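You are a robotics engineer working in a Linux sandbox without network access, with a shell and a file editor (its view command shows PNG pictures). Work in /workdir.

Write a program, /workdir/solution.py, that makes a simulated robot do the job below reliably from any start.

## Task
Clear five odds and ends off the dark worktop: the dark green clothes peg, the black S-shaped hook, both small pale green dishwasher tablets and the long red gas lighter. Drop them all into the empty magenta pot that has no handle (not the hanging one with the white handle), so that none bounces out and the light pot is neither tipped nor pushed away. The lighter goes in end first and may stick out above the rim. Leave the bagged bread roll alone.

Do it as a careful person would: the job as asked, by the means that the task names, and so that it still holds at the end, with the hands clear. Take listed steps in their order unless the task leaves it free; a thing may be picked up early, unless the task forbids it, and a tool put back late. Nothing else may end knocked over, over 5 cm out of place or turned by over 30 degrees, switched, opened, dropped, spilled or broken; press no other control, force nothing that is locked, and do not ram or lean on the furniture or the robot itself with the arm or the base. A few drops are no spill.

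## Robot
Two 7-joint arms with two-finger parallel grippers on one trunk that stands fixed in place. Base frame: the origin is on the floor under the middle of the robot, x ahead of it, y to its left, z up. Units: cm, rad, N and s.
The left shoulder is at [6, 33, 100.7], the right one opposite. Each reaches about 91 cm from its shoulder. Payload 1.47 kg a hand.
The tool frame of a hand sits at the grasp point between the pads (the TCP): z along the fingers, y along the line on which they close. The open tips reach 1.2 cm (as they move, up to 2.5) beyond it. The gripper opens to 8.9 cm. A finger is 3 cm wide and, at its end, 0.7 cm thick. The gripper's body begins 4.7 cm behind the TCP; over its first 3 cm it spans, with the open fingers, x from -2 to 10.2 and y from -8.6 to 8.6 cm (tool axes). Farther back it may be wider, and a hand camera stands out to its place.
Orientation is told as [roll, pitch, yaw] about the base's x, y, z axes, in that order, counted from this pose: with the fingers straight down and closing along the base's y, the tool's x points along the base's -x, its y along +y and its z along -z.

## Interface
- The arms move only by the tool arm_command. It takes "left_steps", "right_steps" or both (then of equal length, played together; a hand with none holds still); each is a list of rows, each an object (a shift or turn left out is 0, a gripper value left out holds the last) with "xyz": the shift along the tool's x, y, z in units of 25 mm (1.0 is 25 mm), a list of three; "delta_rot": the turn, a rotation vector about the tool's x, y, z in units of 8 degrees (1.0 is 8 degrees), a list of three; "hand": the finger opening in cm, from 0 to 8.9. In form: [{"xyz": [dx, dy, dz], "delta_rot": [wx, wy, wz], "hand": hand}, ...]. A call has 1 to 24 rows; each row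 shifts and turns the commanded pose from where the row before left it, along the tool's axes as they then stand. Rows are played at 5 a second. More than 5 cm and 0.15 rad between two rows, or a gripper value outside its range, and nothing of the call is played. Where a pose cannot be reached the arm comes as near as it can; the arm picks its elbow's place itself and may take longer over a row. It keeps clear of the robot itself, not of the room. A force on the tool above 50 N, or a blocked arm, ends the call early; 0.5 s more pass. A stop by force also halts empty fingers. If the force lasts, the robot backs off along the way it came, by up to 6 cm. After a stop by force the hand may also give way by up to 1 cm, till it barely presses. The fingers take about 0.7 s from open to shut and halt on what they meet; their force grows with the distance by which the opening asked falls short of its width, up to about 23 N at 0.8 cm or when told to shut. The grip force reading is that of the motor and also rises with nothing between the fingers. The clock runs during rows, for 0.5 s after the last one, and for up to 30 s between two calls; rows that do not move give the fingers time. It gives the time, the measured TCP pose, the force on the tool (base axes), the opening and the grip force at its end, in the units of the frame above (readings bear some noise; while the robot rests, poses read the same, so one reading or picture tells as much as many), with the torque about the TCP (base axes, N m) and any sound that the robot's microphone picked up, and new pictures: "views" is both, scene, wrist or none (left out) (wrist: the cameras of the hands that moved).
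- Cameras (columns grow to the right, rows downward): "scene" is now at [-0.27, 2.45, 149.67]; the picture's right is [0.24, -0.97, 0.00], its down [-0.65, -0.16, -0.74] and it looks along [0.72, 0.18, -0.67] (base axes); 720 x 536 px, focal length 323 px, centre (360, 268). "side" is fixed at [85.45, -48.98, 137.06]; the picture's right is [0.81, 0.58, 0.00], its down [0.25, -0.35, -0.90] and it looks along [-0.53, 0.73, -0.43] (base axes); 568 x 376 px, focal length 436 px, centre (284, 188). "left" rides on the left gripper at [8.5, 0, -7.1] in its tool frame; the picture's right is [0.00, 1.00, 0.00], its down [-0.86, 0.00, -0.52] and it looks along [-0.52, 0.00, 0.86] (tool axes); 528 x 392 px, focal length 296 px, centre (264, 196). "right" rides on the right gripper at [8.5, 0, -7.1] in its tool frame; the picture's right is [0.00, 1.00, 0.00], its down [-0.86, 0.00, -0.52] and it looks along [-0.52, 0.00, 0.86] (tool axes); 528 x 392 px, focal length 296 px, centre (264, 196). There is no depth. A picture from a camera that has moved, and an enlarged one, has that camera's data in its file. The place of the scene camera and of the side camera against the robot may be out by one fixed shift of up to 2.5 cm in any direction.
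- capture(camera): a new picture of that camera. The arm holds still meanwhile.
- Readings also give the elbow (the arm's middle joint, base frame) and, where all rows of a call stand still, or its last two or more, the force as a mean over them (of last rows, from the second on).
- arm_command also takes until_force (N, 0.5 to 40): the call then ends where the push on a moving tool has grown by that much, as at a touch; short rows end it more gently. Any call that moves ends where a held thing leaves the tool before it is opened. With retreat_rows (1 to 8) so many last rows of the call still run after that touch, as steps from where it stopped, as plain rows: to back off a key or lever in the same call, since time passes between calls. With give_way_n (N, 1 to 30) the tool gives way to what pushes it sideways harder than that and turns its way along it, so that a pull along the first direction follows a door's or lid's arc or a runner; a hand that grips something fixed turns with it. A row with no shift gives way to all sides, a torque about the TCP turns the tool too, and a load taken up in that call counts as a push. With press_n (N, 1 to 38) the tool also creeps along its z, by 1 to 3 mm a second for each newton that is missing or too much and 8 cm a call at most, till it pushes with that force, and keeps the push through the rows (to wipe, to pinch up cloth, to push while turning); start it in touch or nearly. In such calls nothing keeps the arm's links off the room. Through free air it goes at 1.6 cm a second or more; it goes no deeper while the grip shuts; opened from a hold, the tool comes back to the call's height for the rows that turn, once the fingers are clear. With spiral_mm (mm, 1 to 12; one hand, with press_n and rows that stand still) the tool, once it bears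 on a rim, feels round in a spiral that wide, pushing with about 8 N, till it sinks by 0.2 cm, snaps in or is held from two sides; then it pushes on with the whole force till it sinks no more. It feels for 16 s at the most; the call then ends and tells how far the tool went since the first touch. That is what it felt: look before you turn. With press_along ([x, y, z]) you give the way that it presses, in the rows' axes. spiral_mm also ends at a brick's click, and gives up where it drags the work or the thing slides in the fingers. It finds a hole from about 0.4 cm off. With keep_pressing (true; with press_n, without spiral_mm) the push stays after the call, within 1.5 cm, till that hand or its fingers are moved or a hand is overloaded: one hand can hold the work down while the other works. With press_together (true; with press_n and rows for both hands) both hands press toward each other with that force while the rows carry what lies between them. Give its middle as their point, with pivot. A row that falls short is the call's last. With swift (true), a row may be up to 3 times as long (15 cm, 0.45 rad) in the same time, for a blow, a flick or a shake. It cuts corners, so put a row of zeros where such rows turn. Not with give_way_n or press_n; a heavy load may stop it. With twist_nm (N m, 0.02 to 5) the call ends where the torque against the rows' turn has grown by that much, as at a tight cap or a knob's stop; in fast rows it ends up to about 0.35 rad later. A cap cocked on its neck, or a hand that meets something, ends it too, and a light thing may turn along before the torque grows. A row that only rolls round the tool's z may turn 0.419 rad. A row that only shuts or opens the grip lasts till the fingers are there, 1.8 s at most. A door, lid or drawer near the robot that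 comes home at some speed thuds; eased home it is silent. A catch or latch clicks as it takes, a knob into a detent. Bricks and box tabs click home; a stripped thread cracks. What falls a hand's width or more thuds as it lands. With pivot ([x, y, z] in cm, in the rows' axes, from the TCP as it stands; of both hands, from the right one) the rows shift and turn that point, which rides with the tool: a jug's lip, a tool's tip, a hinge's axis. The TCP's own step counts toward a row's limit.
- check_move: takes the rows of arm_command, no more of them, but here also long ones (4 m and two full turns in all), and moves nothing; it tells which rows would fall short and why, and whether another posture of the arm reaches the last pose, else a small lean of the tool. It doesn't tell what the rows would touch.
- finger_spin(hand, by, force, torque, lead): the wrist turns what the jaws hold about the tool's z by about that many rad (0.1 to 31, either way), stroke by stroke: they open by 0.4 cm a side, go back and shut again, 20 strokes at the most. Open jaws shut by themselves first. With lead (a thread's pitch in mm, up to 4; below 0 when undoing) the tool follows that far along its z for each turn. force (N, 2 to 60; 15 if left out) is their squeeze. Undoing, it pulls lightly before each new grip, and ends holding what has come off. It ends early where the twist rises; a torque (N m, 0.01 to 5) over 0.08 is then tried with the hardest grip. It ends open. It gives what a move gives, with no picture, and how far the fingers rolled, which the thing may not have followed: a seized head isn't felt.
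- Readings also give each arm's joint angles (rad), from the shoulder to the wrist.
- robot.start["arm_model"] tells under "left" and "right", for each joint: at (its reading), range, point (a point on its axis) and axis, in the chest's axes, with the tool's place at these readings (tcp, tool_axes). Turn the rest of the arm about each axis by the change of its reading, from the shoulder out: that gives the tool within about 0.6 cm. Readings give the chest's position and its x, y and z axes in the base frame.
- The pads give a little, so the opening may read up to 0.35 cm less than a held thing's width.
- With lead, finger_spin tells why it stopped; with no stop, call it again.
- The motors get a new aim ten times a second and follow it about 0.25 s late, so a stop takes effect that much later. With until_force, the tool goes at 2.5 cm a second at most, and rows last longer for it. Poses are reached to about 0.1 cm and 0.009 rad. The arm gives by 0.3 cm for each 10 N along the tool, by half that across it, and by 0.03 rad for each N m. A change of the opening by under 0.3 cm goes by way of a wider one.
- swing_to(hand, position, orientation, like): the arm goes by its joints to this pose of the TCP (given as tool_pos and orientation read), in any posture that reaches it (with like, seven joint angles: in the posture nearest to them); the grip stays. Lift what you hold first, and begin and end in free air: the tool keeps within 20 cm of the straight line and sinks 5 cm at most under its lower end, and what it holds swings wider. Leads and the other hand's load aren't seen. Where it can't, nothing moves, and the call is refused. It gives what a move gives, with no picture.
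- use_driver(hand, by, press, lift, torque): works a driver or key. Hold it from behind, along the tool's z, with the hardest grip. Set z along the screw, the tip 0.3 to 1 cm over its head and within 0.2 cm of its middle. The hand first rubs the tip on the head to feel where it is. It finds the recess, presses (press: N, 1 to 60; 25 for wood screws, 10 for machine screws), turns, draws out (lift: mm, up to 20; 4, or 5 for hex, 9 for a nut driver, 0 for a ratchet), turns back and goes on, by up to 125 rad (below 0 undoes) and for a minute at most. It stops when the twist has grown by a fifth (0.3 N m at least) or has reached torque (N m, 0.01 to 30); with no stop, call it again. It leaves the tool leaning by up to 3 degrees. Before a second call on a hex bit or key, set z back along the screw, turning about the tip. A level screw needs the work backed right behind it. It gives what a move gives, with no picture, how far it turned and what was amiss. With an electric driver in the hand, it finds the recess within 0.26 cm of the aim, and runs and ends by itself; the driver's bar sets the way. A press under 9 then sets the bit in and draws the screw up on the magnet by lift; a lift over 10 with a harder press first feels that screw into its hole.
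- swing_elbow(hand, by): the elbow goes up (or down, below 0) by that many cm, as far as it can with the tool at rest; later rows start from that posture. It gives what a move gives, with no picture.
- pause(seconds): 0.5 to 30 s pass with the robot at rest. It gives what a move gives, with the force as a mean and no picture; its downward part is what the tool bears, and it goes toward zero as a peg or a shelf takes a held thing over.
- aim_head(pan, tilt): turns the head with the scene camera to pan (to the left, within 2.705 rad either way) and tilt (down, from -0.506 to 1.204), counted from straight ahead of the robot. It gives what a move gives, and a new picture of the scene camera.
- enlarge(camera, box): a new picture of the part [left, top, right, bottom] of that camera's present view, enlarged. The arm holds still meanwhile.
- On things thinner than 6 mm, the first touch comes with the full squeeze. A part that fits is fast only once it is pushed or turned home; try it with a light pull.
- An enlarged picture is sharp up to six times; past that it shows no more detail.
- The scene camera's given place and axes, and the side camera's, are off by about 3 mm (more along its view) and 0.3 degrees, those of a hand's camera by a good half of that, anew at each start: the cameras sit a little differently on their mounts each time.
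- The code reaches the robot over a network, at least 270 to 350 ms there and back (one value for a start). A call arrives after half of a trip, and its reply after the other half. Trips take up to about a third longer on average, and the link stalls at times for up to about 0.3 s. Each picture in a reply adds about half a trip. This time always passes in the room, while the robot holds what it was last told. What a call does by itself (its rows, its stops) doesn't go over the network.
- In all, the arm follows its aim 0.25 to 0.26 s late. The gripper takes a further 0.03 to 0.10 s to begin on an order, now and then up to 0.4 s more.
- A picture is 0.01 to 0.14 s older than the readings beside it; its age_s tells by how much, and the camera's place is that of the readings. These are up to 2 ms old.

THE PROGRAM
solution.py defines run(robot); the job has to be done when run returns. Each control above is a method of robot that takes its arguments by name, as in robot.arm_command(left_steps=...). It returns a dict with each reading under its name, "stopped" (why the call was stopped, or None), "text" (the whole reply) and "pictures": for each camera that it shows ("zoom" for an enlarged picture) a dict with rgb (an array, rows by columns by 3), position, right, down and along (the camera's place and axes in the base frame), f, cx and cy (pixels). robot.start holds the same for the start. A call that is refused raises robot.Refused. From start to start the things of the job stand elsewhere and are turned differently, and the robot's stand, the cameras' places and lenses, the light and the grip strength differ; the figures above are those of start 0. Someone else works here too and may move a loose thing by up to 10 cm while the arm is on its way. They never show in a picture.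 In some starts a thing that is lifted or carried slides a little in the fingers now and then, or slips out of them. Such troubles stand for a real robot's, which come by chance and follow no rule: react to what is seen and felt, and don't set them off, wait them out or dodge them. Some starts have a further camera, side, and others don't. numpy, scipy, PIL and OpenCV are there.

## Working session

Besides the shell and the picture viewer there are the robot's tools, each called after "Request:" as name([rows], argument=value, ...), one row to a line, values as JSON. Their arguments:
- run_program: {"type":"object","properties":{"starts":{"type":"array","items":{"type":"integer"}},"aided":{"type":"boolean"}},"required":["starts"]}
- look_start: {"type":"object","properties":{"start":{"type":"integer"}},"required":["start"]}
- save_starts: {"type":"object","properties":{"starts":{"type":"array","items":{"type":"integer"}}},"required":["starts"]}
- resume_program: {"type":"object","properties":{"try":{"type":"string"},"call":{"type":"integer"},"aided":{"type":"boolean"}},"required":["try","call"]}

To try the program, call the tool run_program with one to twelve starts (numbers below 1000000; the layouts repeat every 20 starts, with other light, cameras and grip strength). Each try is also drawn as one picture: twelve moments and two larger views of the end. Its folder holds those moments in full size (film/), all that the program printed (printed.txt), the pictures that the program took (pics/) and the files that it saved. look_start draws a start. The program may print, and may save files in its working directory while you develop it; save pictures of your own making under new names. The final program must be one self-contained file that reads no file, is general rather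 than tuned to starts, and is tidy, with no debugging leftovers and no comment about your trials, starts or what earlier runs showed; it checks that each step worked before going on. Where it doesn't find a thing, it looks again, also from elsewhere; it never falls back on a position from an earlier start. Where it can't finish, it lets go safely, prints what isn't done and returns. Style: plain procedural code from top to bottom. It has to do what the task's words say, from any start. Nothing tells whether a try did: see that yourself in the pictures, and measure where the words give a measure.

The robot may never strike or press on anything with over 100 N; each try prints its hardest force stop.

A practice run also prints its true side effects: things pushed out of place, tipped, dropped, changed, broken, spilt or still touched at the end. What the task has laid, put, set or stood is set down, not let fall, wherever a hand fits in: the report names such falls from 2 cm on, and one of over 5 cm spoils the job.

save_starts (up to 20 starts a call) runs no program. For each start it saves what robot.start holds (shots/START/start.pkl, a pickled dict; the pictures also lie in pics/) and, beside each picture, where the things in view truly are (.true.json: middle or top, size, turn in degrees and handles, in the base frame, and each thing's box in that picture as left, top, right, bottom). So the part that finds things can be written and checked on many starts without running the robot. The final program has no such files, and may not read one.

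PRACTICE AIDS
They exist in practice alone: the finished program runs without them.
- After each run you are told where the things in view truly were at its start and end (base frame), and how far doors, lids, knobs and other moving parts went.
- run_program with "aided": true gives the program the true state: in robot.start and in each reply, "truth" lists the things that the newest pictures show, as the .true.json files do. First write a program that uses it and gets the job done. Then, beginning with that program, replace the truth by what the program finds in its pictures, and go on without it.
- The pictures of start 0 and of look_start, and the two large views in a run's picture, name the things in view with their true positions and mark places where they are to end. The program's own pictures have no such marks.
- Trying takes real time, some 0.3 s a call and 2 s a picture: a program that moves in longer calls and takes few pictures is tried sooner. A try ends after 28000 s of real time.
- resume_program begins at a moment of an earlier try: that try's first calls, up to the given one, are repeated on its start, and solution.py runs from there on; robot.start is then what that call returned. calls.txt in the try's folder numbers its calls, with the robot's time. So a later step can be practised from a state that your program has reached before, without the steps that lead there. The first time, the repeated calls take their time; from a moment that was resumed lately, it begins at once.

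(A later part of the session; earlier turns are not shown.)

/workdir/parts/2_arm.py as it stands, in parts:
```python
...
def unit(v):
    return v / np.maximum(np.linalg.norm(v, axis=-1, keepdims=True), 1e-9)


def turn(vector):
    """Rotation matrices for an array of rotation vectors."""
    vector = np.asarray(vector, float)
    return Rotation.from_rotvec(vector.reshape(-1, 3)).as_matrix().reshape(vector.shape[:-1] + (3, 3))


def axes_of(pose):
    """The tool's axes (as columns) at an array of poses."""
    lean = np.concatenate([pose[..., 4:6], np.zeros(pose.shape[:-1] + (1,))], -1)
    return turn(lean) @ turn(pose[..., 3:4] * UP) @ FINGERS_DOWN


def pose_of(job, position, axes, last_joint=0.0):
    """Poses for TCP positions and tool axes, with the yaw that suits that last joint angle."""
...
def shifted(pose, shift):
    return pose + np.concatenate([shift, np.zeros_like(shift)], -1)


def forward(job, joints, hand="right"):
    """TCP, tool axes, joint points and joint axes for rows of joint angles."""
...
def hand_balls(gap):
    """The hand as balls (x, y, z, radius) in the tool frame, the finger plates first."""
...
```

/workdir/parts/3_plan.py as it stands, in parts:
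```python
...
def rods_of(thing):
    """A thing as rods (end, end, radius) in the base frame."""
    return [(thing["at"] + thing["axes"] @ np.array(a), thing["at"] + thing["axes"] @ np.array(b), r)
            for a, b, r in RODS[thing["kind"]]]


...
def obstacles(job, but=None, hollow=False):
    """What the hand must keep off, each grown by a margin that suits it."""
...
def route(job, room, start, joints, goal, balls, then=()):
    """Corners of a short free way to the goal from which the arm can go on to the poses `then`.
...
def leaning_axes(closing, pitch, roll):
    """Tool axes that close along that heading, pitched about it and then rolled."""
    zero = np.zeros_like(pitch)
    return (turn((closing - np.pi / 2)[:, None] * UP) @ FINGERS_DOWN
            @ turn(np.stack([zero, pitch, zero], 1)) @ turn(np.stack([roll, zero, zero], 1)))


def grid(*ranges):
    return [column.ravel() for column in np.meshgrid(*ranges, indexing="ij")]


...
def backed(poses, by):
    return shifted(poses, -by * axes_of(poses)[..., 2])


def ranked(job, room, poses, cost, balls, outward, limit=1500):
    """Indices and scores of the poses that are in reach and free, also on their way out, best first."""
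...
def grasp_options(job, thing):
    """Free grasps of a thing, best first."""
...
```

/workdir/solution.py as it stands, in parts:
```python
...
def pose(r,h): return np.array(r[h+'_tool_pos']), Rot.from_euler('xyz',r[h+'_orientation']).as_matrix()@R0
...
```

```bash
cd /workdir; cat >> parts/3_plan.py <<'E'

def load_balls(thing, pose):
    """A thing as balls in the frame of a tool at that pose."""
    axes = axes_of(pose)
    balls = []
    for a, b, radius in rods_of(thing):
        for part in np.linspace(0, 1, 2 + int(np.linalg.norm(b - a) / 1.5)):
            balls.append([*((a + part * (b - a) - pose[:3]) @ axes), radius])
    return np.array(balls)


def drop_options(job, load, gap, near):
    """Poses that hold a small load as deep in the mouth of the pot as the hand fits, best first."""
    closing, pitch, depth, beyond = grid(np.radians(np.arange(0, 360, 20)), np.radians(np.arange(-49, 50, 7)),
                                         [-3.6, -2.8, -2.0, -1.2, -0.4], [0, 0.8])
    axes = leaning_axes(closing, pitch, 0 * pitch)
    position = (np.array([*job["pot"], job["top"] + POT_HEIGHT]) + depth[:, None] * UP
                + beyond[:, None] * unit(axes[..., 2] * [1, 1, 0]) - axes @ load[:, :3].mean(0))
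    poses = pose_of(job, position, axes)
    cost = 0.3 * depth + 0.3 * beyond + 0.8 * np.abs(pitch) + 0.2 * np.abs(poses[:, 3] - near[3])
    hovers = shifted(backed(poses, 2.5), (3.5 - depth)[:, None] * UP)
    balls = np.concatenate([hand_balls(gap), load])
    order, score, least = ranked(job, obstacles(job, hollow=True), poses, cost, balls, hovers)
    return [{"pose": poses[i], "hover": hovers[i], "score": s, "clear": c} for i, s, c in zip(order, score, least)]


def stand_options(job, held, gap, near):
    """Poses that stand the held lighter on the bottom of the pot, best first.

    `held` is the lighter in the tool frame. It enters the middle of the mouth, leaning a little.
    """
    tip, shaft = held["at"], held["axes"][:, 2]
    side = unit(np.cross([0, 1, 0], shaft))
    upright = np.stack([side, np.cross(shaft, side), shaft])
    heading, lean = grid(np.radians(np.arange(0, 360, 10)), np.radians(LEANS))
    axes = turn(heading[:, None] * UP) @ turn(lean[:, None] * np.array([0.0, 1, 0])) @ upright
    rising = axes @ shaft
    foot = np.array([*job["pot"], job["top"] + 0.3]) - np.minimum(7 * np.abs(lean), 2.4)[:, None] * unit(rising * [1, 1, 0])
    poses = pose_of(job, foot - axes @ tip, axes)
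    above = np.array([*job["pot"], job["top"] + POT_HEIGHT + 2.0])
    hovers = shifted(poses, above - foot)
    cost = 0.2 * np.abs(poses[:, 3] - near[3]) + 0 * lean
    balls = np.concatenate([hand_balls(gap), load_balls(held, np.array([0, 0, 0, 0, 0, 0.0])) * [-1, 1, -1, 1]])
    order, score, least = ranked(job, obstacles(job, hollow=True), poses, cost, balls, hovers)
    return [{"pose": poses[i], "hover": hovers[i], "score": s, "clear": c} for i, s, c in zip(order, score, least)]


LEANS = [0.0]

E
cat > parts/4_move.py <<'E'

# ---------------------------------------------------------------- moving

def note(job, reply):
    """Keep the newest readings."""
    job["reply"] = reply
    job["joints"] = np.array(reply["right_joint angles"])
    axes = Rotation.from_euler("xyz", reply["right_orientation"]).as_matrix() @ FINGERS_DOWN
    near = job["joints"][6]
    job["pose"] = pose_of(job, np.array(reply["right_tool_pos"]), axes, near)
    if reply["stopped"] or "aim" not in job:
        job["aim"] = job["pose"]
    return reply


def move(job, corners, pace=3.5, **options):
    """Play straight legs through the corners at `pace` cm a row. True if nothing stopped them."""
    poses = [job["aim"]]
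    for corner in corners:
        change = corner - poses[-1]
        steps = max(np.linalg.norm(change[:3]) / pace, np.linalg.norm(change[3:]) / 0.1)
        count = int(steps + 1.9) if steps > 1 else 1
        weights = np.minimum(np.minimum(np.arange(count), np.arange(count)[::-1]) + 0.6, 1)
        poses += list(poses[-1] + np.cumsum(weights)[:, None] / weights.sum() * change)
    poses = np.array(poses)
    axes = axes_of(poses)
    rows = [{"xyz": ((poses[k + 1, :3] - poses[k, :3]) @ axes[k] / 2.5).tolist(),
             "delta_rot": (Rotation.from_matrix(axes[k].T @ axes[k + 1]).as_rotvec() / np.radians(8)).tolist()}
            for k in range(len(poses) - 1)]
    for first in range(0, len(rows), 24):
        job["aim"] = poses[min(first + 24, len(rows))]
        reply = note(job, job["robot"].arm_command(right_steps=rows[first:first + 24], **options))
        print("  mv t", reply["t"], np.round(job["aim"], 2), "err", np.round(job["pose"] - job["aim"], 2), "gap", reply["right_finger_gap"], "F", reply["right_ft_force"], "q", job["joints"].round(2), reply["stopped"])  # DEBUG
        if reply["stopped"]:
            return False
    return True


def set_gap(job, gap):
    reply = note(job, job["robot"].arm_command(right_steps=[{"hand": float(gap)}]))
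    print("  gap", gap, reply["right_finger_gap"], reply["right_grasp_force"], reply["right_ft_force"], reply["stopped"])  # DEBUG
    return reply["right_finger_gap"]


def swing(job, hand, joints):
    """Bring an arm into a posture by its joints."""
    tcp, axes, _, _ = forward(job, np.array([joints]), hand)
    angles = Rotation.from_matrix(axes[0] @ FINGERS_DOWN).as_euler("xyz")
    reply = note(job, job["robot"].swing_to(hand=hand, position=tcp[0].tolist(), orientation=angles.tolist(),
                                            like=[float(angle) for angle in joints]))
    job["aim"] = job["pose"]
    print("  swing t", reply["t"], hand, reply[hand + "_joint angles"], reply[hand + "_tool_pos"], reply["stopped"])  # DEBUG
    return not reply["stopped"]


def park_left_arm(job):
    """Draw the left arm back, the elbow first away from the side wall, its camera on the worktop."""
    swing(job, "left", [-0.05, -0.25, 0.2, 1.6, 0.0, 1.8, -2.4])
    swing(job, "left", [-0.5, -1.31, 0.0, 2.71, 0.68, 1.48, 1.95])
    tcp, axes, _, _ = forward(job, np.array([job["reply"]["left_joint angles"]]), "left")
    job["left_arm"] = [(tcp[0] - 4 * axes[0][:, 2], tcp[0] - 25 * axes[0][:, 2], 12.0)]

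E
cat > parts/x_aided.py <<'E'
def truth_world(job):
    r=job['robot'].capture(camera='scene')
    T=r['truth']
    for t in T:
        if any(w in t['name'] for w in ('green peg','pot','tablet','hook','gas l')): print('   ',t['name'],t['centre'],t['yaw'],t['tilt'])
    return T
def run(robot):
    st=robot.start
    job={'robot':robot,'model':st['arm_model'],'chest':np.array(st['chest position']),'top':86.5,'things':[],'left_arm':[]}
    job['shoulder']=job['chest']+job['model']['right']['point'][0]
    note(job,st)
    for t in st['truth']:
        c=np.array(t['centre']);n=t['name']
        kind={'green peg':'peg','black S-hook':'hook','dishwasher tablet':'tablet','red gas lighter':'lighter'}.get(n)
        if n=='magenta pot': job['pot']=c[:2]
        if kind=='hook':
            job['board']=c[:2]+[9.3,16.8]; job['bottle']=c[:2]+[27.5,6.9]
        if kind: job['things'].append({'kind':kind,'at':np.array([c[0],c[1],86.5]),'axes':turn(np.radians(t['yaw']+(89 if kind=='hook' else 0))*UP)})
    park_left_arm(job)
    robot.aim_head(pan=0.0,tilt=0.75)
    robot.capture(camera='left')
    for th in sorted(job['things'],key=lambda t:ORDER.index(t['kind'])):
        print('==',th['kind'],th['at'])
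        way=None
        for o in grasp_options(job,th)[:40:2]:
            way=route(job,obstacles(job),job['aim'],job['joints'],o['hover'],hand_balls(o['gap']),[o['pose'],o['hover']])
            if way: break
        if not way: print('no way');continue
        print(' grasp',o,way[1])
        set_gap(job,o['gap']);move(job,way[0],views='wrist')
        if th['kind']=='lighter':
            move(job,[o['pose']],2,views='wrist')
        else:
            move(job,[backed(o['pose'],1.5)],2)
            if not move(job,[shifted(o['pose'],-0.5*UP)],0.2,until_force=3): move(job,[shifted(job['aim'],0.4*UP)])
            robot.capture(camera='right')
        g=set_gap(job,0)
        load=load_balls(th,job['pose']);R=axes_of(job['pose'])
        held={'kind':th['kind'],'at':(th['at']-job['pose'][:3])@R,'axes':R.T@th['axes']}
        job['things']=[t for t in job['things'] if t is not th]
        if not move(job,[shifted(job['aim'],1.5*UP),shifted(o['hover'],1.5*UP)],2,views='wrist'): truth_world(job);continue
        print(robot.pause(seconds=2)['right_mean force'])
        opts=stand_options(job,held,g+1.5,job['aim']) if th['kind']=='lighter' else drop_options(job,load,g+1.2,job['aim'])
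        for d in opts[:40:2]:
            way=route(job,obstacles(job),job['aim'],job['joints'],d['hover'],np.concatenate([hand_balls(g),load]),[d['pose'],d['hover']])
            if way: break
        if not way: print('no way to pot',len(opts));return
        print(' drop',d,way[1])
        if not move(job,way[0],2.5,views='both'): truth_world(job);continue
        if th['kind']=='lighter':
            move(job,[d['pose']+0.3*(d['hover']-d['pose'])],2)
            move(job,[d['pose']],0.3,until_force=2,views='wrist')
            set_gap(job,g+1.5)
            robot.pause(seconds=1)
            move(job,[backed(job['aim'],8)],2,views='wrist')
        else:
            move(job,[d['pose']],2,views='wrist')
            set_gap(job,g+1.2)
            move(job,[d['hover']],2,views='wrist')
        truth_world(job)
    robot.capture(camera='left')
ORDER=['peg','hook','tablet','lighter']
E
cat parts/[1-4]_*.py parts/x_aided.py > solution.py
```

```text
(no output)
```

Request:
run_program(starts=[2], aided=true)

```text
start 2: the program ran to its end; ended at 157 s after 72 calls; force stops 0; side effects: none; picture: runs/006_start2/film.png
truly, at the start (base frame, cm): green peg middle [60.7, 10.8, 87.2], turned 91.0 degrees; magenta pot middle [64.7, -2.8, 92.3], turned -45.0 degrees; dishwasher tablet middle [51.9, 12.3, 87.2], turned 136.0 degrees; black S-hook middle [53.9, 5.2, 87.4], turned 1.0 degrees; dishwasher tablet middle [51.9, -7.7, 87.2], turned 23.0 degrees; red gas lighter middle [80.7, -1.7, 96.5], turned 74.0 degrees; terracotta mug middle [69.7, 26.0, 108.5], turned -2.0 degrees; wooden paddle board middle [63.2, 37.5, 103.2], turned -90.0 degrees
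truly, at the end (base frame, cm): green peg middle [63.7, -3.1, 87.6], turned 81.0 degrees; magenta pot middle [64.6, -2.8, 92.3], turned -46.0 degrees; dishwasher tablet middle [66.1, -2.2, 88.5], turned 116.0 degrees; black S-hook middle [65.2, -2.5, 88.1], turned 5.0 degrees; dishwasher tablet middle [62.2, -1.6, 88.7], turned 66.0 degrees; red gas lighter middle [66.3, -1.6, 95.5], turned 125.0 degrees; peg's jaw middle [63.8, -3.0, 88.4], turned to -0.0 degrees (shut 0.0, open 30.0); washing-up liquid middle [81.6, 12.4, 98.8], turned -24.0 degrees; tap spout middle [90.3, -19.3, 96.2], turned to 0.0 degrees (shut 0.0, open 22.0); terracotta mug middle [69.7, 26.0, 108.5], turned -2.0 degrees; steel skimmer middle [97.2, -2.3, 103.2], turned -29.0 degrees; wooden paddle board middle [63.2, 37.5, 103.2], turned -90.0 degrees; bread roll in a bag middle [55.8, 43.2, 88.8]; steel ladle middle [97.4, -7.4, 98.3], turned -29.0 degrees; heater's flex middle [88.5, -10.4, 138.1]; thin wooden board middle [65.4, 42.3, 101.8], turned -90.0 degrees
truly, parts that move: peg's jaw turns from 0 (shut) to 30 (open) degrees: -0 at the start, -0 to -0 on the way, -0 at the end; dishwasher program dial turns from 0 (shut) to 180 (open) degrees: 0 at the start, 0 to 0 on the way, 0 at the end; dishwasher start button slides from 0 (shut) to 3 (open) mm: -0 at the start, -0 to -0 on the way, -0 at the end; tap spout turns from 0 (shut) to 22 (open) degrees: 0 at the start, 0 to 0 on the way, 0 at the end; tap knob turns from 0 (shut) to 85 (open) degrees: 0 at the start, 0 to 0 on the way, 0 at the end; lighter's button slides from 0 (shut) to 3 (open) mm: -0 at the start, -0 to -0 on the way, -0 at the end
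, 96.5] 74.0 0
== lighter [80.7 -1.7 86.5]
 grasp {'pose': array([ 80.41715729,  -2.18989795, 102.5       ,  -2.0943951 ,
         0.68017476,  -0.39269908]), 'hover': array([ 77.58873016,  -7.08887743, 108.15685425,  -2.0943951 ,
         0.68017476,  -0.39269908]), 'gap': 5.5, 'width': 2.1, 'score': np.float64(2.436561256123228), 'clear': np.float64(3.0)} 2.4529024505615236
  gap 5.5 5.51 0.2 [-1.0, 0.6, -0.2] None
  mv t 132.8 [ 77.59  -7.09 108.16  -2.09   0.68  -0.39] err [-0.02 -0.01  0.23  0.   -0.   -0.  ] gap 5.51 F [-0.5, -0.7, 0.6] q [ 0.4   0.68 -0.35  1.04  0.93  1.05 -1.18] None
  mv t 134.8 [ 80.42  -2.19 102.5   -2.09   0.68  -0.39] err [-0.07 -0.06  0.06  0.   -0.    0.  ] gap 5.51 F [0.2, -0.1, -0.4] q [ 0.43  0.9  -0.35  0.84  0.98  1.   -1.14] None
  gap 0 2.19 20.1 [-0.5, -0.1, -0.4] None
  mv t 138.7 [ 77.59  -7.09 109.66  -2.09   0.68  -0.39] err [-0.08  0.18  0.03  0.   -0.    0.  ] gap 2.19 F [-0.2, -0.6, -0.2] q [ 0.41  0.69 -0.37  1.    0.94  1.08 -1.15] None
[-0.09, -0.05, -0.64]
 drop {'pose': array([ 64.33007859,  -3.38005013, 102.94      ,  -2.09293148,
         0.67757875,  -0.39441437]), 'hover': array([ 64.33007859,  -3.38005013, 116.14      ,  -2.09293148,
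         0.67757875,  -0.39441437]), 'score': np.float64(2.5997072750983063), 'clear': np.float64(2.488261318206787)} 1.9
  mv t 145.4 [ 64.33  -3.38 116.14  -2.09   0.68  -0.39] err [-0.39 -0.15 -0.03  0.   -0.    0.  ] gap 2.19 F [-0.2, -0.2, -0.8] q [ 0.74  0.17 -0.44  1.57  0.73  0.9  -1.04] None
  mv t 147.8 [ 64.33  -3.38 106.9   -2.09   0.68  -0.39] err [-0.2  -0.13 -0.1   0.   -0.   -0.  ] gap 2.11 F [1.4, -0.2, -0.7] q [ 0.71  0.21 -0.38  1.77  0.88  0.72 -1.24] None
  mv t 150.6 [ 64.28  -3.28 104.99  -2.09   0.68  -0.4 ] err [0. 0. 0. 0. 0. 0.] gap 2.11 F [0.3, 1.3, -0.3] q [ 0.7   0.23 -0.36  1.79  0.92  0.69 -1.28] stopped in row 10 (right hand): the force on the tool changed by as much as was asked; the commanded pose now lies on the row's line, as far along as the tool got
  gap 3.69 3.7 0.1 [-0.8, 0.0, 0.9] None
  mv t 155.8 [ 61.42  -8.15 110.65  -2.09   0.68  -0.4 ] err [ 0.05 -0.01 -0.04 -0.   -0.   -0.  ] gap 3.7 F [0.1, 0.0, -0.5] q [ 0.68  0.04 -0.4   1.86  0.78  0.78 -1.21] None
    green peg [63.7, -3.1, 87.6] 81.0 0
    magenta pot [64.6, -2.8, 92.3] -46.0 0
    dishwasher tablet [66.1, -2.2, 88.5] 116.0 28
    black S-hook [65.2, -2.5, 88.1] 5.0 87
    dishwasher tablet [62.2, -1.6, 88.7] 66.0 90
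    red gas lighter [66.3, -1.6, 95.5] 125.0 33
```

```bash
cd /workdir; grep -v "^  *'\|^   *[0-9-]" runs/006_start2/printed.txt | cut -c1-170 | sed -n 1,48p
```

```text
  swing t 2.5 left [-0.019, -0.246, 0.176, 1.597, -0.007, 1.803, -2.395] [42.56, 26.78, 120.51] None
  swing t 8.4 left [-0.506, -1.306, 0.002, 2.707, 0.682, 1.484, 1.948] [29.29, 28.62, 110.19] None
== peg [60.7 10.8 86.5]
 grasp {'pose': array([ 6.07053480e+01,  1.04936118e+01,  8.94903804e+01, -1.55334303e+00,
  gap 3.4000000000000004 3.37 0.0 [0.1, 1.1, 0.4] None
  mv t 17.1 [60.74  8.56 97.25 -1.55  0.24  0.  ] err [-0.13  0.11 -0.08  0.   -0.    0.01] gap 3.37 F [-0.3, 0.1, 0.2] q [ 0.85  0.74 -0.47  1.06  0.55  1.31 -1.2 ] None
  mv t 19.2 [60.71 10.13 90.95 -1.55  0.24  0.  ] err [ 0.03  0.18 -0.08  0.   -0.    0.  ] gap 3.37 F [-0.3, 0.5, -0.1] q [ 0.86  0.81 -0.43  1.13  0.56  1.18 -1.22] Non
  mv t 22.2 [60.71 10.49 88.99 -1.55  0.24  0.  ] err [-0.04 -0.03  0.27  0.   -0.    0.  ] gap 3.37 F [-0.3, -0.1, 2.9] q [ 0.87  0.82 -0.42  1.16  0.57  1.14 -1.23] Non
  gap 0 1.21 19.9 [-1.1, 0.5, 4.4] None
  mv t 26.6 [60.74  8.56 98.75 -1.55  0.24  0.  ] err [-0.15  0.06  0.07  0.   -0.    0.  ] gap 1.21 F [0.1, 0.5, -0.2] q [ 0.84  0.74 -0.47  1.03  0.54  1.34 -1.19] None
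[0.11, 0.2, 0.01]
 drop {'pose': array([ 6.46114087e+01, -2.86803640e+00,  9.61698157e+01, -1.91986218e+00,
  mv t 32.9 [ 6.4510e+01 -3.1500e+00  1.0575e+02 -1.9200e+00  1.1000e-01 -4.0000e-02] err [-0.06  0.01  0.07  0.   -0.    0.  ] gap 1.21 F [-0.2, 0.4, -0.4] q [ 0.73  0.7
  mv t 35.4 [ 6.461e+01 -2.870e+00  9.617e+01 -1.920e+00  1.100e-01 -4.000e-02] err [-0.06  0.1   0.06  0.   -0.   -0.  ] gap 1.21 F [0.7, 0.0, -0.1] q [ 0.82  0.68 -0.58
  gap 2.41 2.39 0.1 [0.1, -0.2, 0.3] None
  mv t 39.4 [ 6.4510e+01 -3.1500e+00  1.0575e+02 -1.9200e+00  1.1000e-01 -4.0000e-02] err [-0.05 -0.1   0.12  0.   -0.   -0.  ] gap 2.39 F [-0.3, 0.0, -0.9] q [ 0.71  0.7
    green peg [64.4, -3.2, 87.6] 69.0 0
    magenta pot [64.7, -2.8, 92.3] -45.0 0
    dishwasher tablet [51.9, 12.3, 87.2] 136.0 0
    black S-hook [53.9, 5.2, 87.4] 1.0 76
    dishwasher tablet [51.9, -7.7, 87.2] 23.0 0
    red gas lighter [80.7, -1.7, 96.5] 74.0 0
== hook [53.9  5.2 86.5]
 grasp {'pose': array([53.9       ,  6.1       , 89.17717477, -1.57079633,  0.        ,
  gap 5.6 5.59 0.0 [0.3, 0.2, 0.5] None
  mv t 44.4 [53.9   6.1  97.18 -1.57  0.    0.  ] err [-0.39 -0.02  0.16  0.    0.   -0.  ] gap 5.59 F [0.1, -0.2, 0.4] q [ 1.09  0.57 -0.57  1.33  0.31  1.33 -1.06] None
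  mv t 46.5 [53.9   6.1  90.68 -1.57  0.    0.  ] err [-0.13 -0.15 -0.02  0.    0.   -0.  ] gap 5.59 F [-0.2, -0.4, 0.7] q [ 1.08  0.61 -0.54  1.46  0.32  1.16 -1.08] Non
  mv t 49.6 [53.9   6.1  88.68 -1.57  0.    0.  ] err [-0.02 -0.01  0.01  0.    0.   -0.  ] gap 5.64 F [0.1, 0.8, 1.2] q [ 1.08  0.63 -0.52  1.48  0.33  1.12 -1.08] None
  gap 0 3.91 19.5 [-2.2, -1.1, 5.4] None
  mv t 54.4 [53.9   6.1  98.68 -1.57  0.    0.  ] err [0.01 0.08 0.05 0.   0.   0.  ] gap 3.91 F [0.3, -0.3, 1.3] q [ 1.06  0.58 -0.55  1.26  0.3   1.38 -1.05] None
[-0.07, -0.07, 0.18]
 drop {'pose': array([ 6.46718323e+01, -2.65798207e+00,  9.79091196e+01, -1.57079633e+00,
  mv t 60.9 [ 64.67  -3.83 105.62  -1.57   0.49   0.  ] err [-0.23 -0.02 -0.33  0.    0.   -0.  ] gap 3.91 F [-0.7, 1.1, 0.5] q [ 0.63  0.54 -0.49  1.22  0.74  1.38 -1.48
  mv t 63.2 [64.67 -2.66 97.91 -1.57  0.49  0.  ] err [ 0.03 -0.14 -0.24 -0.    0.   -0.  ] gap 3.91 F [0.3, 0.2, 0.4] q [ 0.65  0.57 -0.45  1.37  0.77  1.21 -1.56] None
  gap 5.11 5.15 0.0 [-0.2, -0.4, -0.4] None
  mv t 66.5 [ 64.67  -3.83 105.62  -1.57   0.49   0.  ] err [ 0.03  0.08 -0.17 -0.    0.   -0.  ] gap 5.15 F [-0.4, -0.1, 0.0] q [ 0.63  0.55 -0.49  1.19  0.74  1.39 -1.4
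    green peg [64.4, -3.2, 87.6] 69.0 0
    magenta pot [64.7, -2.8, 92.3] -45.0 0
    dishwasher tablet [51.9, 12.3, 87.2] 136.0 0
    black S-hook [65.0, -2.6, 87.9] 9.0 76
    dishwasher tablet [51.9, -7.7, 87.2] 23.0 0
    red gas lighter [80.7, -1.7, 96.5] 74.0 0
== tablet [51.9 12.3 86.5]
 grasp {'pose': array([51.9       , 12.3       , 89.19543526, -2.3387412 ,  0.        ,
  gap 4.6 4.57 0.1 [0.8, 0.1, -0.6] None
  mv t 72.3 [51.9  12.3  97.2  -2.34  0.    0.  ] err [ 0.    0.06 -0.1   0.   -0.   -0.  ] gap 4.57 F [-0.4, -0.1, 0.0] q [ 1.16  0.73 -0.65  1.1   0.42  1.43 -0.23] Non
  mv t 74.4 [51.9  12.3  90.7  -2.34  0.    0.  ] err [ 0.04  0.06 -0.1   0.   -0.    0.  ] gap 4.57 F [-0.3, 0.7, 0.0] q [ 1.18  0.76 -0.62  1.26  0.43  1.26 -0.25] None
  mv t 77.7 [51.83 12.28 88.86 -2.34 -0.    0.  ] err [0. 0. 0. 0. 0. 0.] gap 4.57 F [-0.2, -0.1, 0.2] q [ 1.18  0.76 -0.61  1.3   0.44  1.22 -0.26] stopped in row 11 (ri
```

View /workdir/runs/006_start2/film.png

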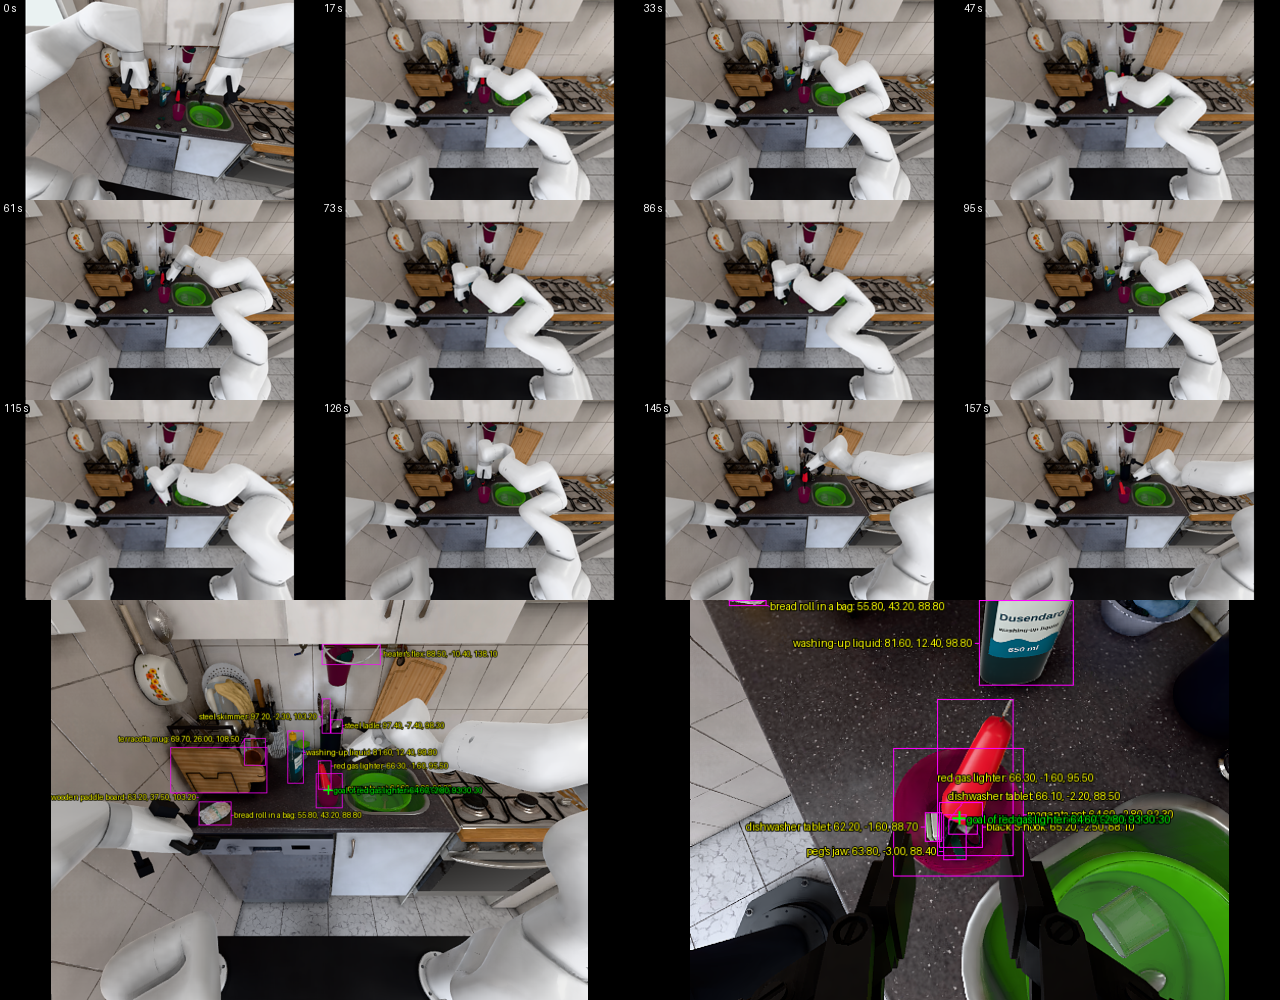

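```bash
cd /workdir; cat > parts/x_dbg.py <<'E'
import builtins as _b, json as _j
np.set_printoptions(precision=2,suppress=True,linewidth=200)
def print(*a):
    with open('log.txt','a') as f: _b.print(*a,file=f)
E
python3 - <<'E'
s=open('parts/x_aided.py').read()
s=s.replace("""    r=job['robot'].capture(camera='scene')
    T=r['truth']
    for t in T:
        if any(w in t['name'] for w in ('green peg','pot','tablet','hook','gas l')): print('   ',t['name'],t['centre'],t['yaw'],t['tilt'])
    return T""","""    r=job['robot'].capture(camera='left')
    T=r['truth']
    print('   T',r['t'],'; '.join('%s %s %s %s'%(t['name'][-7:],t['centre'],t['yaw'],t['tilt']) for t in T if any(w in t['name'] for w in ('green peg','pot','tablet','hook','gas l'))))
    return T
def over(job,xy):
    az=np.arctan2(*(xy-job['shoulder'][:2])[::-1])
    R=leaning_axes(np.array([az-np.pi/2]),np.array([0.54]),np.array([0.]))[0]
    if R[2,0]<0 or R[:2,2]@[np.cos(az),np.sin(az)]<0: R=leaning_axes(np.array([az-np.pi/2]),np.array([-0.54]),np.array([0.]))[0]
    u=pose_of(job,np.array([*xy,122.])-R@[8.5,0,-7.1],R)
    way=route(job,obstacles(job),job['aim'],job['joints'],u,hand_balls(OPEN))
    print('over',u,way and way[1])
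    if way: move(job,way[0]);set_gap(job,OPEN);job['robot'].capture(camera='right')""")
s=s.replace("""    robot.capture(camera='left')
    for th""","""    truth_world(job);over(job,job['pot']+[-4,-10]);over(job,job['pot'])
    print([t for t in robot.capture(camera='scene')['truth'] if 'liquid' in t['name']])
    for th""")
s=s.replace("set_gap(job,o['gap']);move(job,way[0],views='wrist')","set_gap(job,o['gap']);move(job,way[0],views='wrist');truth_world(job)")
s=s.replace("        print(robot.pause(seconds=2)['right_mean force'])\n","")
s=s.replace("move(job,way[0],2.5,views='both'): truth_world(job);continue","move(job,way[0],2.5,views='wrist'): truth_world(job);continue\n        truth_world(job)")
s=s.replace("""        truth_world(job)
    robot.capture(camera='left')""","""        if th['kind'] in ('hook','lighter'): over(job,job['pot'])
        truth_world(job)""")
open('parts/x_aided.py','w').write(s)
E
cat parts/[1-4]_*.py parts/x_dbg.py parts/x_aided.py > solution.py
```

```text
(no output)
```

Request:
run_program(starts=[1,3,4,6,8,19], aided=true)

```text
start 1: the program crashed; ended at 10 s after 4 calls; force stops 0; side effects: none; picture: runs/007_start1/film.png
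truly, at the start (base frame, cm): green peg middle [59.1, -9.8, 87.2], turned -91.0 degrees; magenta pot middle [70.7, 2.5, 92.3], turned -122.0 degrees; dishwasher tablet middle [62.8, 14.1, 87.2], turned 175.0 degrees; black S-hook middle [58.9, 0.2, 87.4], turned 1.0 degrees; dishwasher tablet middle [70.6, -11.0, 87.2], turned -159.0 degrees; red gas lighter middle [84.1, -2.9, 96.5], turned 50.0 degrees; peg's jaw middle [59.1, -10.0, 88.0], turned to -0.0 degrees (shut 0.0, open 30.0)
truly, at the end (base frame, cm): green peg middle [59.1, -9.8, 87.2], turned -91.0 degrees; magenta pot middle [70.7, 2.5, 92.3], turned -122.0 degrees; dishwasher tablet middle [62.8, 14.1, 87.2], turned 175.0 degrees; black S-hook middle [58.9, 0.2, 87.4], turned 1.0 degrees; dishwasher tablet middle [70.6, -11.0, 87.2], turned -159.0 degrees; red gas lighter middle [84.1, -2.9, 96.5], turned 50.0 degrees; bread roll in a bag middle [60.8, 38.2, 88.8]; wooden paddle board middle [68.2, 32.5, 103.2], turned -90.0 degrees; peg's jaw middle [59.1, -10.0, 88.0], turned to -0.0 degrees (shut 0.0, open 30.0); thin wooden board middle [70.4, 37.3, 101.8], turned -90.0 degrees; dishwasher program dial middle [52.9, 34.0, 73.5], turned to 0.0 degrees (shut 0.0, open 180.0)
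truly, parts that move: peg's jaw turns from 0 (shut) to 30 (open) degrees: -0 at the start, -0 to -0 on the way, -0 at the end; dishwasher program dial turns from 0 (shut) to 180 (open) degrees: 0 at the start, 0 to 0 on the way, 0 at the end
Traceback (most recent call last):
  File "solution.py", line 537, in run
    truth_world(job);over(job,job['pot']+[-4,-10]);over(job,job['pot'])
    ~~~~~~~~~~~^^^^^
  File "solution.py", line 513, in truth_world
    print('   T',r['t'],'; '.join('%s %s %s %s'%(t['name'][-7:],t['centre'],t['yaw'],t['tilt']) for t in T if any(w in t['name'] for w in ('green peg','pot','tablet','hook','gas l'))))
                 ~^^^^^
KeyError: 't'

start 3: the program crashed; ended at 10 s after 4 calls; force stops 0; side effects: none; picture: runs/007_start3/film.png
truly, at the start (base frame, cm): green peg middle [55.5, 11.1, 87.2], turned -86.0 degrees; magenta pot middle [63.0, 4.0, 92.3], turned -90.0 degrees; dishwasher tablet middle [47.5, 16.5, 87.2], turned -75.0 degrees; black S-hook middle [48.9, 0.2, 87.4], turned 1.0 degrees; dishwasher tablet middle [48.1, 9.6, 87.2], turned -142.0 degrees; red gas lighter middle [72.8, -2.0, 96.5], turned -116.0 degrees; terracotta mug middle [64.7, 21.0, 108.5], turned -2.0 degrees; wooden paddle board middle [58.2, 32.5, 103.2], turned -90.0 degrees
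truly, at the end (base frame, cm): green peg middle [55.5, 11.1, 87.2], turned -86.0 degrees; magenta pot middle [63.0, 4.0, 92.3], turned -90.0 degrees; dishwasher tablet middle [47.5, 16.5, 87.2], turned -75.0 degrees; black S-hook middle [48.9, 0.2, 87.4], turned 1.0 degrees; dishwasher tablet middle [48.1, 9.6, 87.2], turned -142.0 degrees; red gas lighter middle [72.8, -2.0, 96.5], turned -116.0 degrees; wooden paddle board middle [58.2, 32.5, 103.2], turned -90.0 degrees; bread roll in a bag middle [50.8, 38.2, 88.8]; thin wooden board middle [60.4, 37.3, 101.8], turned -90.0 degrees; terracotta mug middle [64.7, 21.0, 108.5], turned -2.0 degrees; peg's jaw middle [55.5, 10.9, 88.0], turned to -0.0 degrees (shut 0.0, open 30.0); dishwasher program dial middle [42.9, 34.0, 73.5], turned to 0.0 degrees (shut 0.0, open 180.0); black and white mug middle [67.0, 32.2, 98.1], turned -102.0 degrees; steel plate middle [67.9, 41.8, 117.9], turned -128.0 degrees; dishwasher power button middle [43.5, 45.0, 73.0], slid to -0.0 (shut 0.0, open 0.3); small steel bowl middle [72.5, 31.3, 114.7], turned -90.0 degrees
truly, parts that move: peg's jaw turns from 0 (shut) to 30 (open) degrees: -0 at the start, -0 to -0 on the way, -0 at the end; dishwasher program dial turns from 0 (shut) to 180 (open) degrees: 0 at the start, 0 to 0 on the way, 0 at the end; dishwasher power button slides from 0 (shut) to 3 (open) mm: -0 at the start, -0 to -0 on the way, -0 at the end
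Traceback (most recent call last):
  File "solution.py", line 537, in run
    truth_world(job);over(job,job['pot']+[-4,-10]);over(job,job['pot'])
    ~~~~~~~~~~~^^^^^
  File "solution.py", line 513, in truth_world
    print('   T',r['t'],'; '.join('%s %s %s %s'%(t['name'][-7:],t['centre'],t['yaw'],t['tilt']) for t in T if any(w in t['name'] for w in ('green peg','pot','tablet','hook','gas l'))))
                 ~^^^^^
KeyError: 't'

start 4: the program crashed; ended at 10 s after 4 calls; force stops 0; side effects: none; picture: runs/007_start4/film.png
truly, at the start (base frame, cm): green peg middle [50.3, 16.3, 87.2], turned -58.0 degrees; magenta pot middle [61.9, 2.7, 92.3], turned 142.0 degrees; dishwasher tablet middle [56.6, 13.9, 87.2], turned 77.0 degrees; black S-hook middle [48.9, 0.2, 87.4], turned 1.0 degrees; dishwasher tablet middle [49.1, -11.8, 87.2], turned -160.0 degrees; red gas lighter middle [68.9, -10.3, 96.5], turned 143.0 degrees; terracotta mug middle [64.7, 21.0, 108.5], turned -2.0 degrees; wooden paddle board middle [58.2, 32.5, 103.2], turned -90.0 degrees; peg's jaw middle [50.4, 16.1, 88.0], turned to -0.0 degrees (shut 0.0, open 30.0); thin wooden board middle [60.4, 37.3, 101.8], turned -90.0 degrees; small steel bowl middle [72.5, 31.3, 114.7], turned -90.0 degrees; steel plate middle [67.9, 41.8, 117.9], turned -128.0 degrees
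truly, at the end (base frame, cm): green peg middle [50.3, 16.3, 87.2], turned -58.0 degrees; magenta pot middle [61.9, 2.7, 92.3], turned 142.0 degrees; dishwasher tablet middle [56.6, 13.9, 87.2], turned 77.0 degrees; black S-hook middle [48.9, 0.2, 87.4], turned 1.0 degrees; dishwasher tablet middle [49.1, -11.8, 87.2], turned -160.0 degrees; red gas lighter middle [68.9, -10.3, 96.5], turned 143.0 degrees; wooden paddle board middle [58.2, 32.5, 103.2], turned -90.0 degrees; bread roll in a bag middle [50.8, 38.2, 88.8]; peg's jaw middle [50.4, 16.1, 88.0], turned to -0.0 degrees (shut 0.0, open 30.0); thin wooden board middle [60.4, 37.3, 101.8], turned -90.0 degrees; terracotta mug middle [64.7, 21.0, 108.5], turned -2.0 degrees; dishwasher program dial middle [42.9, 34.0, 73.5], turned to 0.0 degrees (shut 0.0, open 180.0); black and white mug middle [67.0, 32.2, 98.1], turned -102.0 degrees; steel plate middle [67.9, 41.8, 117.9], turned -128.0 degrees; dishwasher power button middle [43.5, 45.0, 73.0], slid to -0.0 (shut 0.0, open 0.3); small steel bowl middle [72.5, 31.3, 114.7], turned -90.0 degrees
truly, parts that move: peg's jaw turns from 0 (shut) to 30 (open) degrees: -0 at the start, -0 to -0 on the way, -0 at the end; dishwasher program dial turns from 0 (shut) to 180 (open) degrees: 0 at the start, 0 to 0 on the way, 0 at the end; dishwasher power button slides from 0 (shut) to 3 (open) mm: -0 at the start, -0 to -0 on the way, -0 at the end
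Traceback (most recent call last):
  File "solution.py", line 537, in run
    truth_world(job);over(job,job['pot']+[-4,-10]);over(job,job['pot'])
    ~~~~~~~~~~~^^^^^
  File "solution.py", line 513, in truth_world
    print('   T',r['t'],'; '.join('%s %s %s %s'%(t['name'][-7:],t['centre'],t['yaw'],t['tilt']) for t in T if any(w in t['name'] for w in ('green peg','pot','tablet','hook','gas l'))))
                 ~^^^^^
KeyError: 't'

start 6: the program crashed; ended at 10 s after 4 calls; force stops 0; side effects: none; picture: runs/007_start6/film.png
truly, at the start (base frame, cm): green peg middle [70.8, 14.8, 87.2], turned -175.0 degrees; magenta pot middle [70.5, 3.4, 92.3], turned -161.0 degrees; dishwasher tablet middle [57.9, 7.3, 87.2], turned 110.0 degrees; black S-hook middle [58.9, 0.2, 87.4], turned 1.0 degrees; dishwasher tablet middle [66.2, -11.5, 87.2], turned -44.0 degrees; red gas lighter middle [78.0, -6.8, 96.5], turned 70.0 degrees; terracotta mug middle [74.7, 21.0, 108.5], turned -2.0 degrees; wooden paddle board middle [68.2, 32.5, 103.2], turned -90.0 degrees
truly, at the end (base frame, cm): green peg middle [70.8, 14.8, 87.2], turned -175.0 degrees; magenta pot middle [70.5, 3.4, 92.3], turned -161.0 degrees; dishwasher tablet middle [57.9, 7.3, 87.2], turned 110.0 degrees; black S-hook middle [58.9, 0.2, 87.4], turned 1.0 degrees; dishwasher tablet middle [66.2, -11.5, 87.2], turned -44.0 degrees; red gas lighter middle [78.0, -6.8, 96.5], turned 70.0 degrees; bread roll in a bag middle [60.7, 38.2, 88.8]; wooden paddle board middle [68.2, 32.5, 103.2], turned -90.0 degrees; thin wooden board middle [70.4, 37.3, 101.8], turned -90.0 degrees; dishwasher program dial middle [52.9, 34.0, 73.5], turned to 0.0 degrees (shut 0.0, open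 180.0)
truly, parts that move: peg's jaw turns from 0 (shut) to 30 (open) degrees: -0 at the start, -0 to -0 on the way, -0 at the end; dishwasher program dial turns from 0 (shut) to 180 (open) degrees: 0 at the start, 0 to 0 on the way, 0 at the end
Traceback (most recent call last):
  File "solution.py", line 537, in run
    truth_world(job);over(job,job['pot']+[-4,-10]);over(job,job['pot'])
    ~~~~~~~~~~~^^^^^
  File "solution.py", line 513, in truth_world
    print('   T',r['t'],'; '.join('%s %s %s %s'%(t['name'][-7:],t['centre'],t['yaw'],t['tilt']) for t in T if any(w in t['name'] for w in ('green peg','pot','tablet','hook','gas l'))))
                 ~^^^^^
KeyError: 't'

start 8: the program crashed; ended at 10 s after 4 calls; force stops 0; side effects: none; picture: runs/007_start8/film.png
truly, at the start (base frame, cm): green peg middle [60.5, 9.7, 87.2], turned 48.0 degrees; magenta pot middle [74.0, 1.6, 92.3], turned 171.0 degrees; dishwasher tablet middle [68.4, 13.6, 87.2], turned -121.0 degrees; black S-hook middle [58.9, 0.2, 87.4], turned 1.0 degrees; dishwasher tablet middle [62.2, -8.8, 87.2], turned -51.0 degrees; red gas lighter middle [69.8, -11.0, 96.5], turned -78.0 degrees; wooden paddle board middle [68.2, 32.5, 103.2], turned -90.0 degrees; terracotta mug middle [74.7, 21.0, 108.5], turned -2.0 degrees
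truly, at the end (base frame, cm): green peg middle [60.5, 9.7, 87.2], turned 48.0 degrees; magenta pot middle [74.0, 1.6, 92.3], turned 171.0 degrees; dishwasher tablet middle [68.4, 13.6, 87.2], turned -121.0 degrees; black S-hook middle [58.9, 0.2, 87.4], turned 1.0 degrees; dishwasher tablet middle [62.2, -8.8, 87.2], turned -51.0 degrees; red gas lighter middle [69.8, -11.0, 96.5], turned -78.0 degrees; bread roll in a bag middle [60.8, 38.2, 88.8]; wooden paddle board middle [68.2, 32.5, 103.2], turned -90.0 degrees; peg's jaw middle [60.6, 9.8, 88.0], turned to -0.0 degrees (shut 0.0, open 30.0); thin wooden board middle [70.4, 37.3, 101.8], turned -90.0 degrees; dishwasher program dial middle [52.9, 34.0, 73.5], turned to 0.0 degrees (shut 0.0, open 180.0)
truly, parts that move: peg's jaw turns from 0 (shut) to 30 (open) degrees: -0 at the start, -0 to -0 on the way, -0 at the end; dishwasher program dial turns from 0 (shut) to 180 (open) degrees: 0 at the start, 0 to 0 on the way, 0 at the end
Traceback (most recent call last):
  File "solution.py", line 537, in run
    truth_world(job);over(job,job['pot']+[-4,-10]);over(job,job['pot'])
    ~~~~~~~~~~~^^^^^
  File "solution.py", line 513, in truth_world
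    print('   T',r['t'],'; '.join('%s %s %s %s'%(t['name'][-7:],t['centre'],t['yaw'],t['tilt']) for t in T if any(w in t['name'] for w in ('green peg','pot','tablet','hook','gas l'))))
                 ~^^^^^
KeyError: 't'

start 19: the program crashed; ended at 10 s after 4 calls; force stops 0; side effects: none; picture: runs/007_start19/film.png
truly, at the start (base frame, cm): green peg middle [70.3, -6.5, 87.2], turned -169.0 degrees; magenta pot middle [70.3, 4.2, 92.3], turned -136.0 degrees; dishwasher tablet middle [58.1, 16.5, 87.2], turned 23.0 degrees; black S-hook middle [58.9, 0.2, 87.4], turned 1.0 degrees; dishwasher tablet middle [79.9, -11.7, 87.2], turned 21.0 degrees; red gas lighter middle [68.1, -12.5, 96.5], turned 94.0 degrees; lighter's button middle [69.4, -12.8, 95.8], slid to -0.0 (shut 0.0, open 0.3)
truly, at the end (base frame, cm): green peg middle [70.3, -6.5, 87.2], turned -169.0 degrees; magenta pot middle [70.3, 4.2, 92.3], turned -136.0 degrees; dishwasher tablet middle [58.1, 16.5, 87.2], turned 23.0 degrees; black S-hook middle [58.9, 0.2, 87.4], turned 1.0 degrees; dishwasher tablet middle [79.9, -11.7, 87.2], turned 21.0 degrees; red gas lighter middle [68.1, -12.5, 96.5], turned 94.0 degrees; bread roll in a bag middle [60.8, 38.2, 88.8]; wooden paddle board middle [68.2, 32.5, 103.2], turned -90.0 degrees; lighter's button middle [69.4, -12.8, 95.8], slid to -0.0 (shut 0.0, open 0.3); thin wooden board middle [70.4, 37.3, 101.8], turned -90.0 degrees; dishwasher program dial middle [52.9, 34.0, 73.5], turned to 0.0 degrees (shut 0.0, open 180.0)
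truly, parts that move: lighter's button slides from 0 (shut) to 3 (open) mm: -0 at the start, -0 to -0 on the way, -0 at the end; dishwasher program dial turns from 0 (shut) to 180 (open) degrees: 0 at the start, 0 to 0 on the way, 0 at the end
Traceback (most recent call last):
  File "solution.py", line 537, in run
    truth_world(job);over(job,job['pot']+[-4,-10]);over(job,job['pot'])
    ~~~~~~~~~~~^^^^^
  File "solution.py", line 513, in truth_world
    print('   T',r['t'],'; '.join('%s %s %s %s'%(t['name'][-7:],t['centre'],t['yaw'],t['tilt']) for t in T if any(w in t['name'] for w in ('green peg','pot','tablet','hook','gas l'))))
                 ~^^^^^
KeyError: 't'
```

```bash
cd /workdir; sed -i "s/print('   T',r\['t'\],/print('   T',/" parts/x_aided.py; cat parts/[1-4]_*.py parts/x_dbg.py parts/x_aided.py > solution.py
```

```text
(no output)
```

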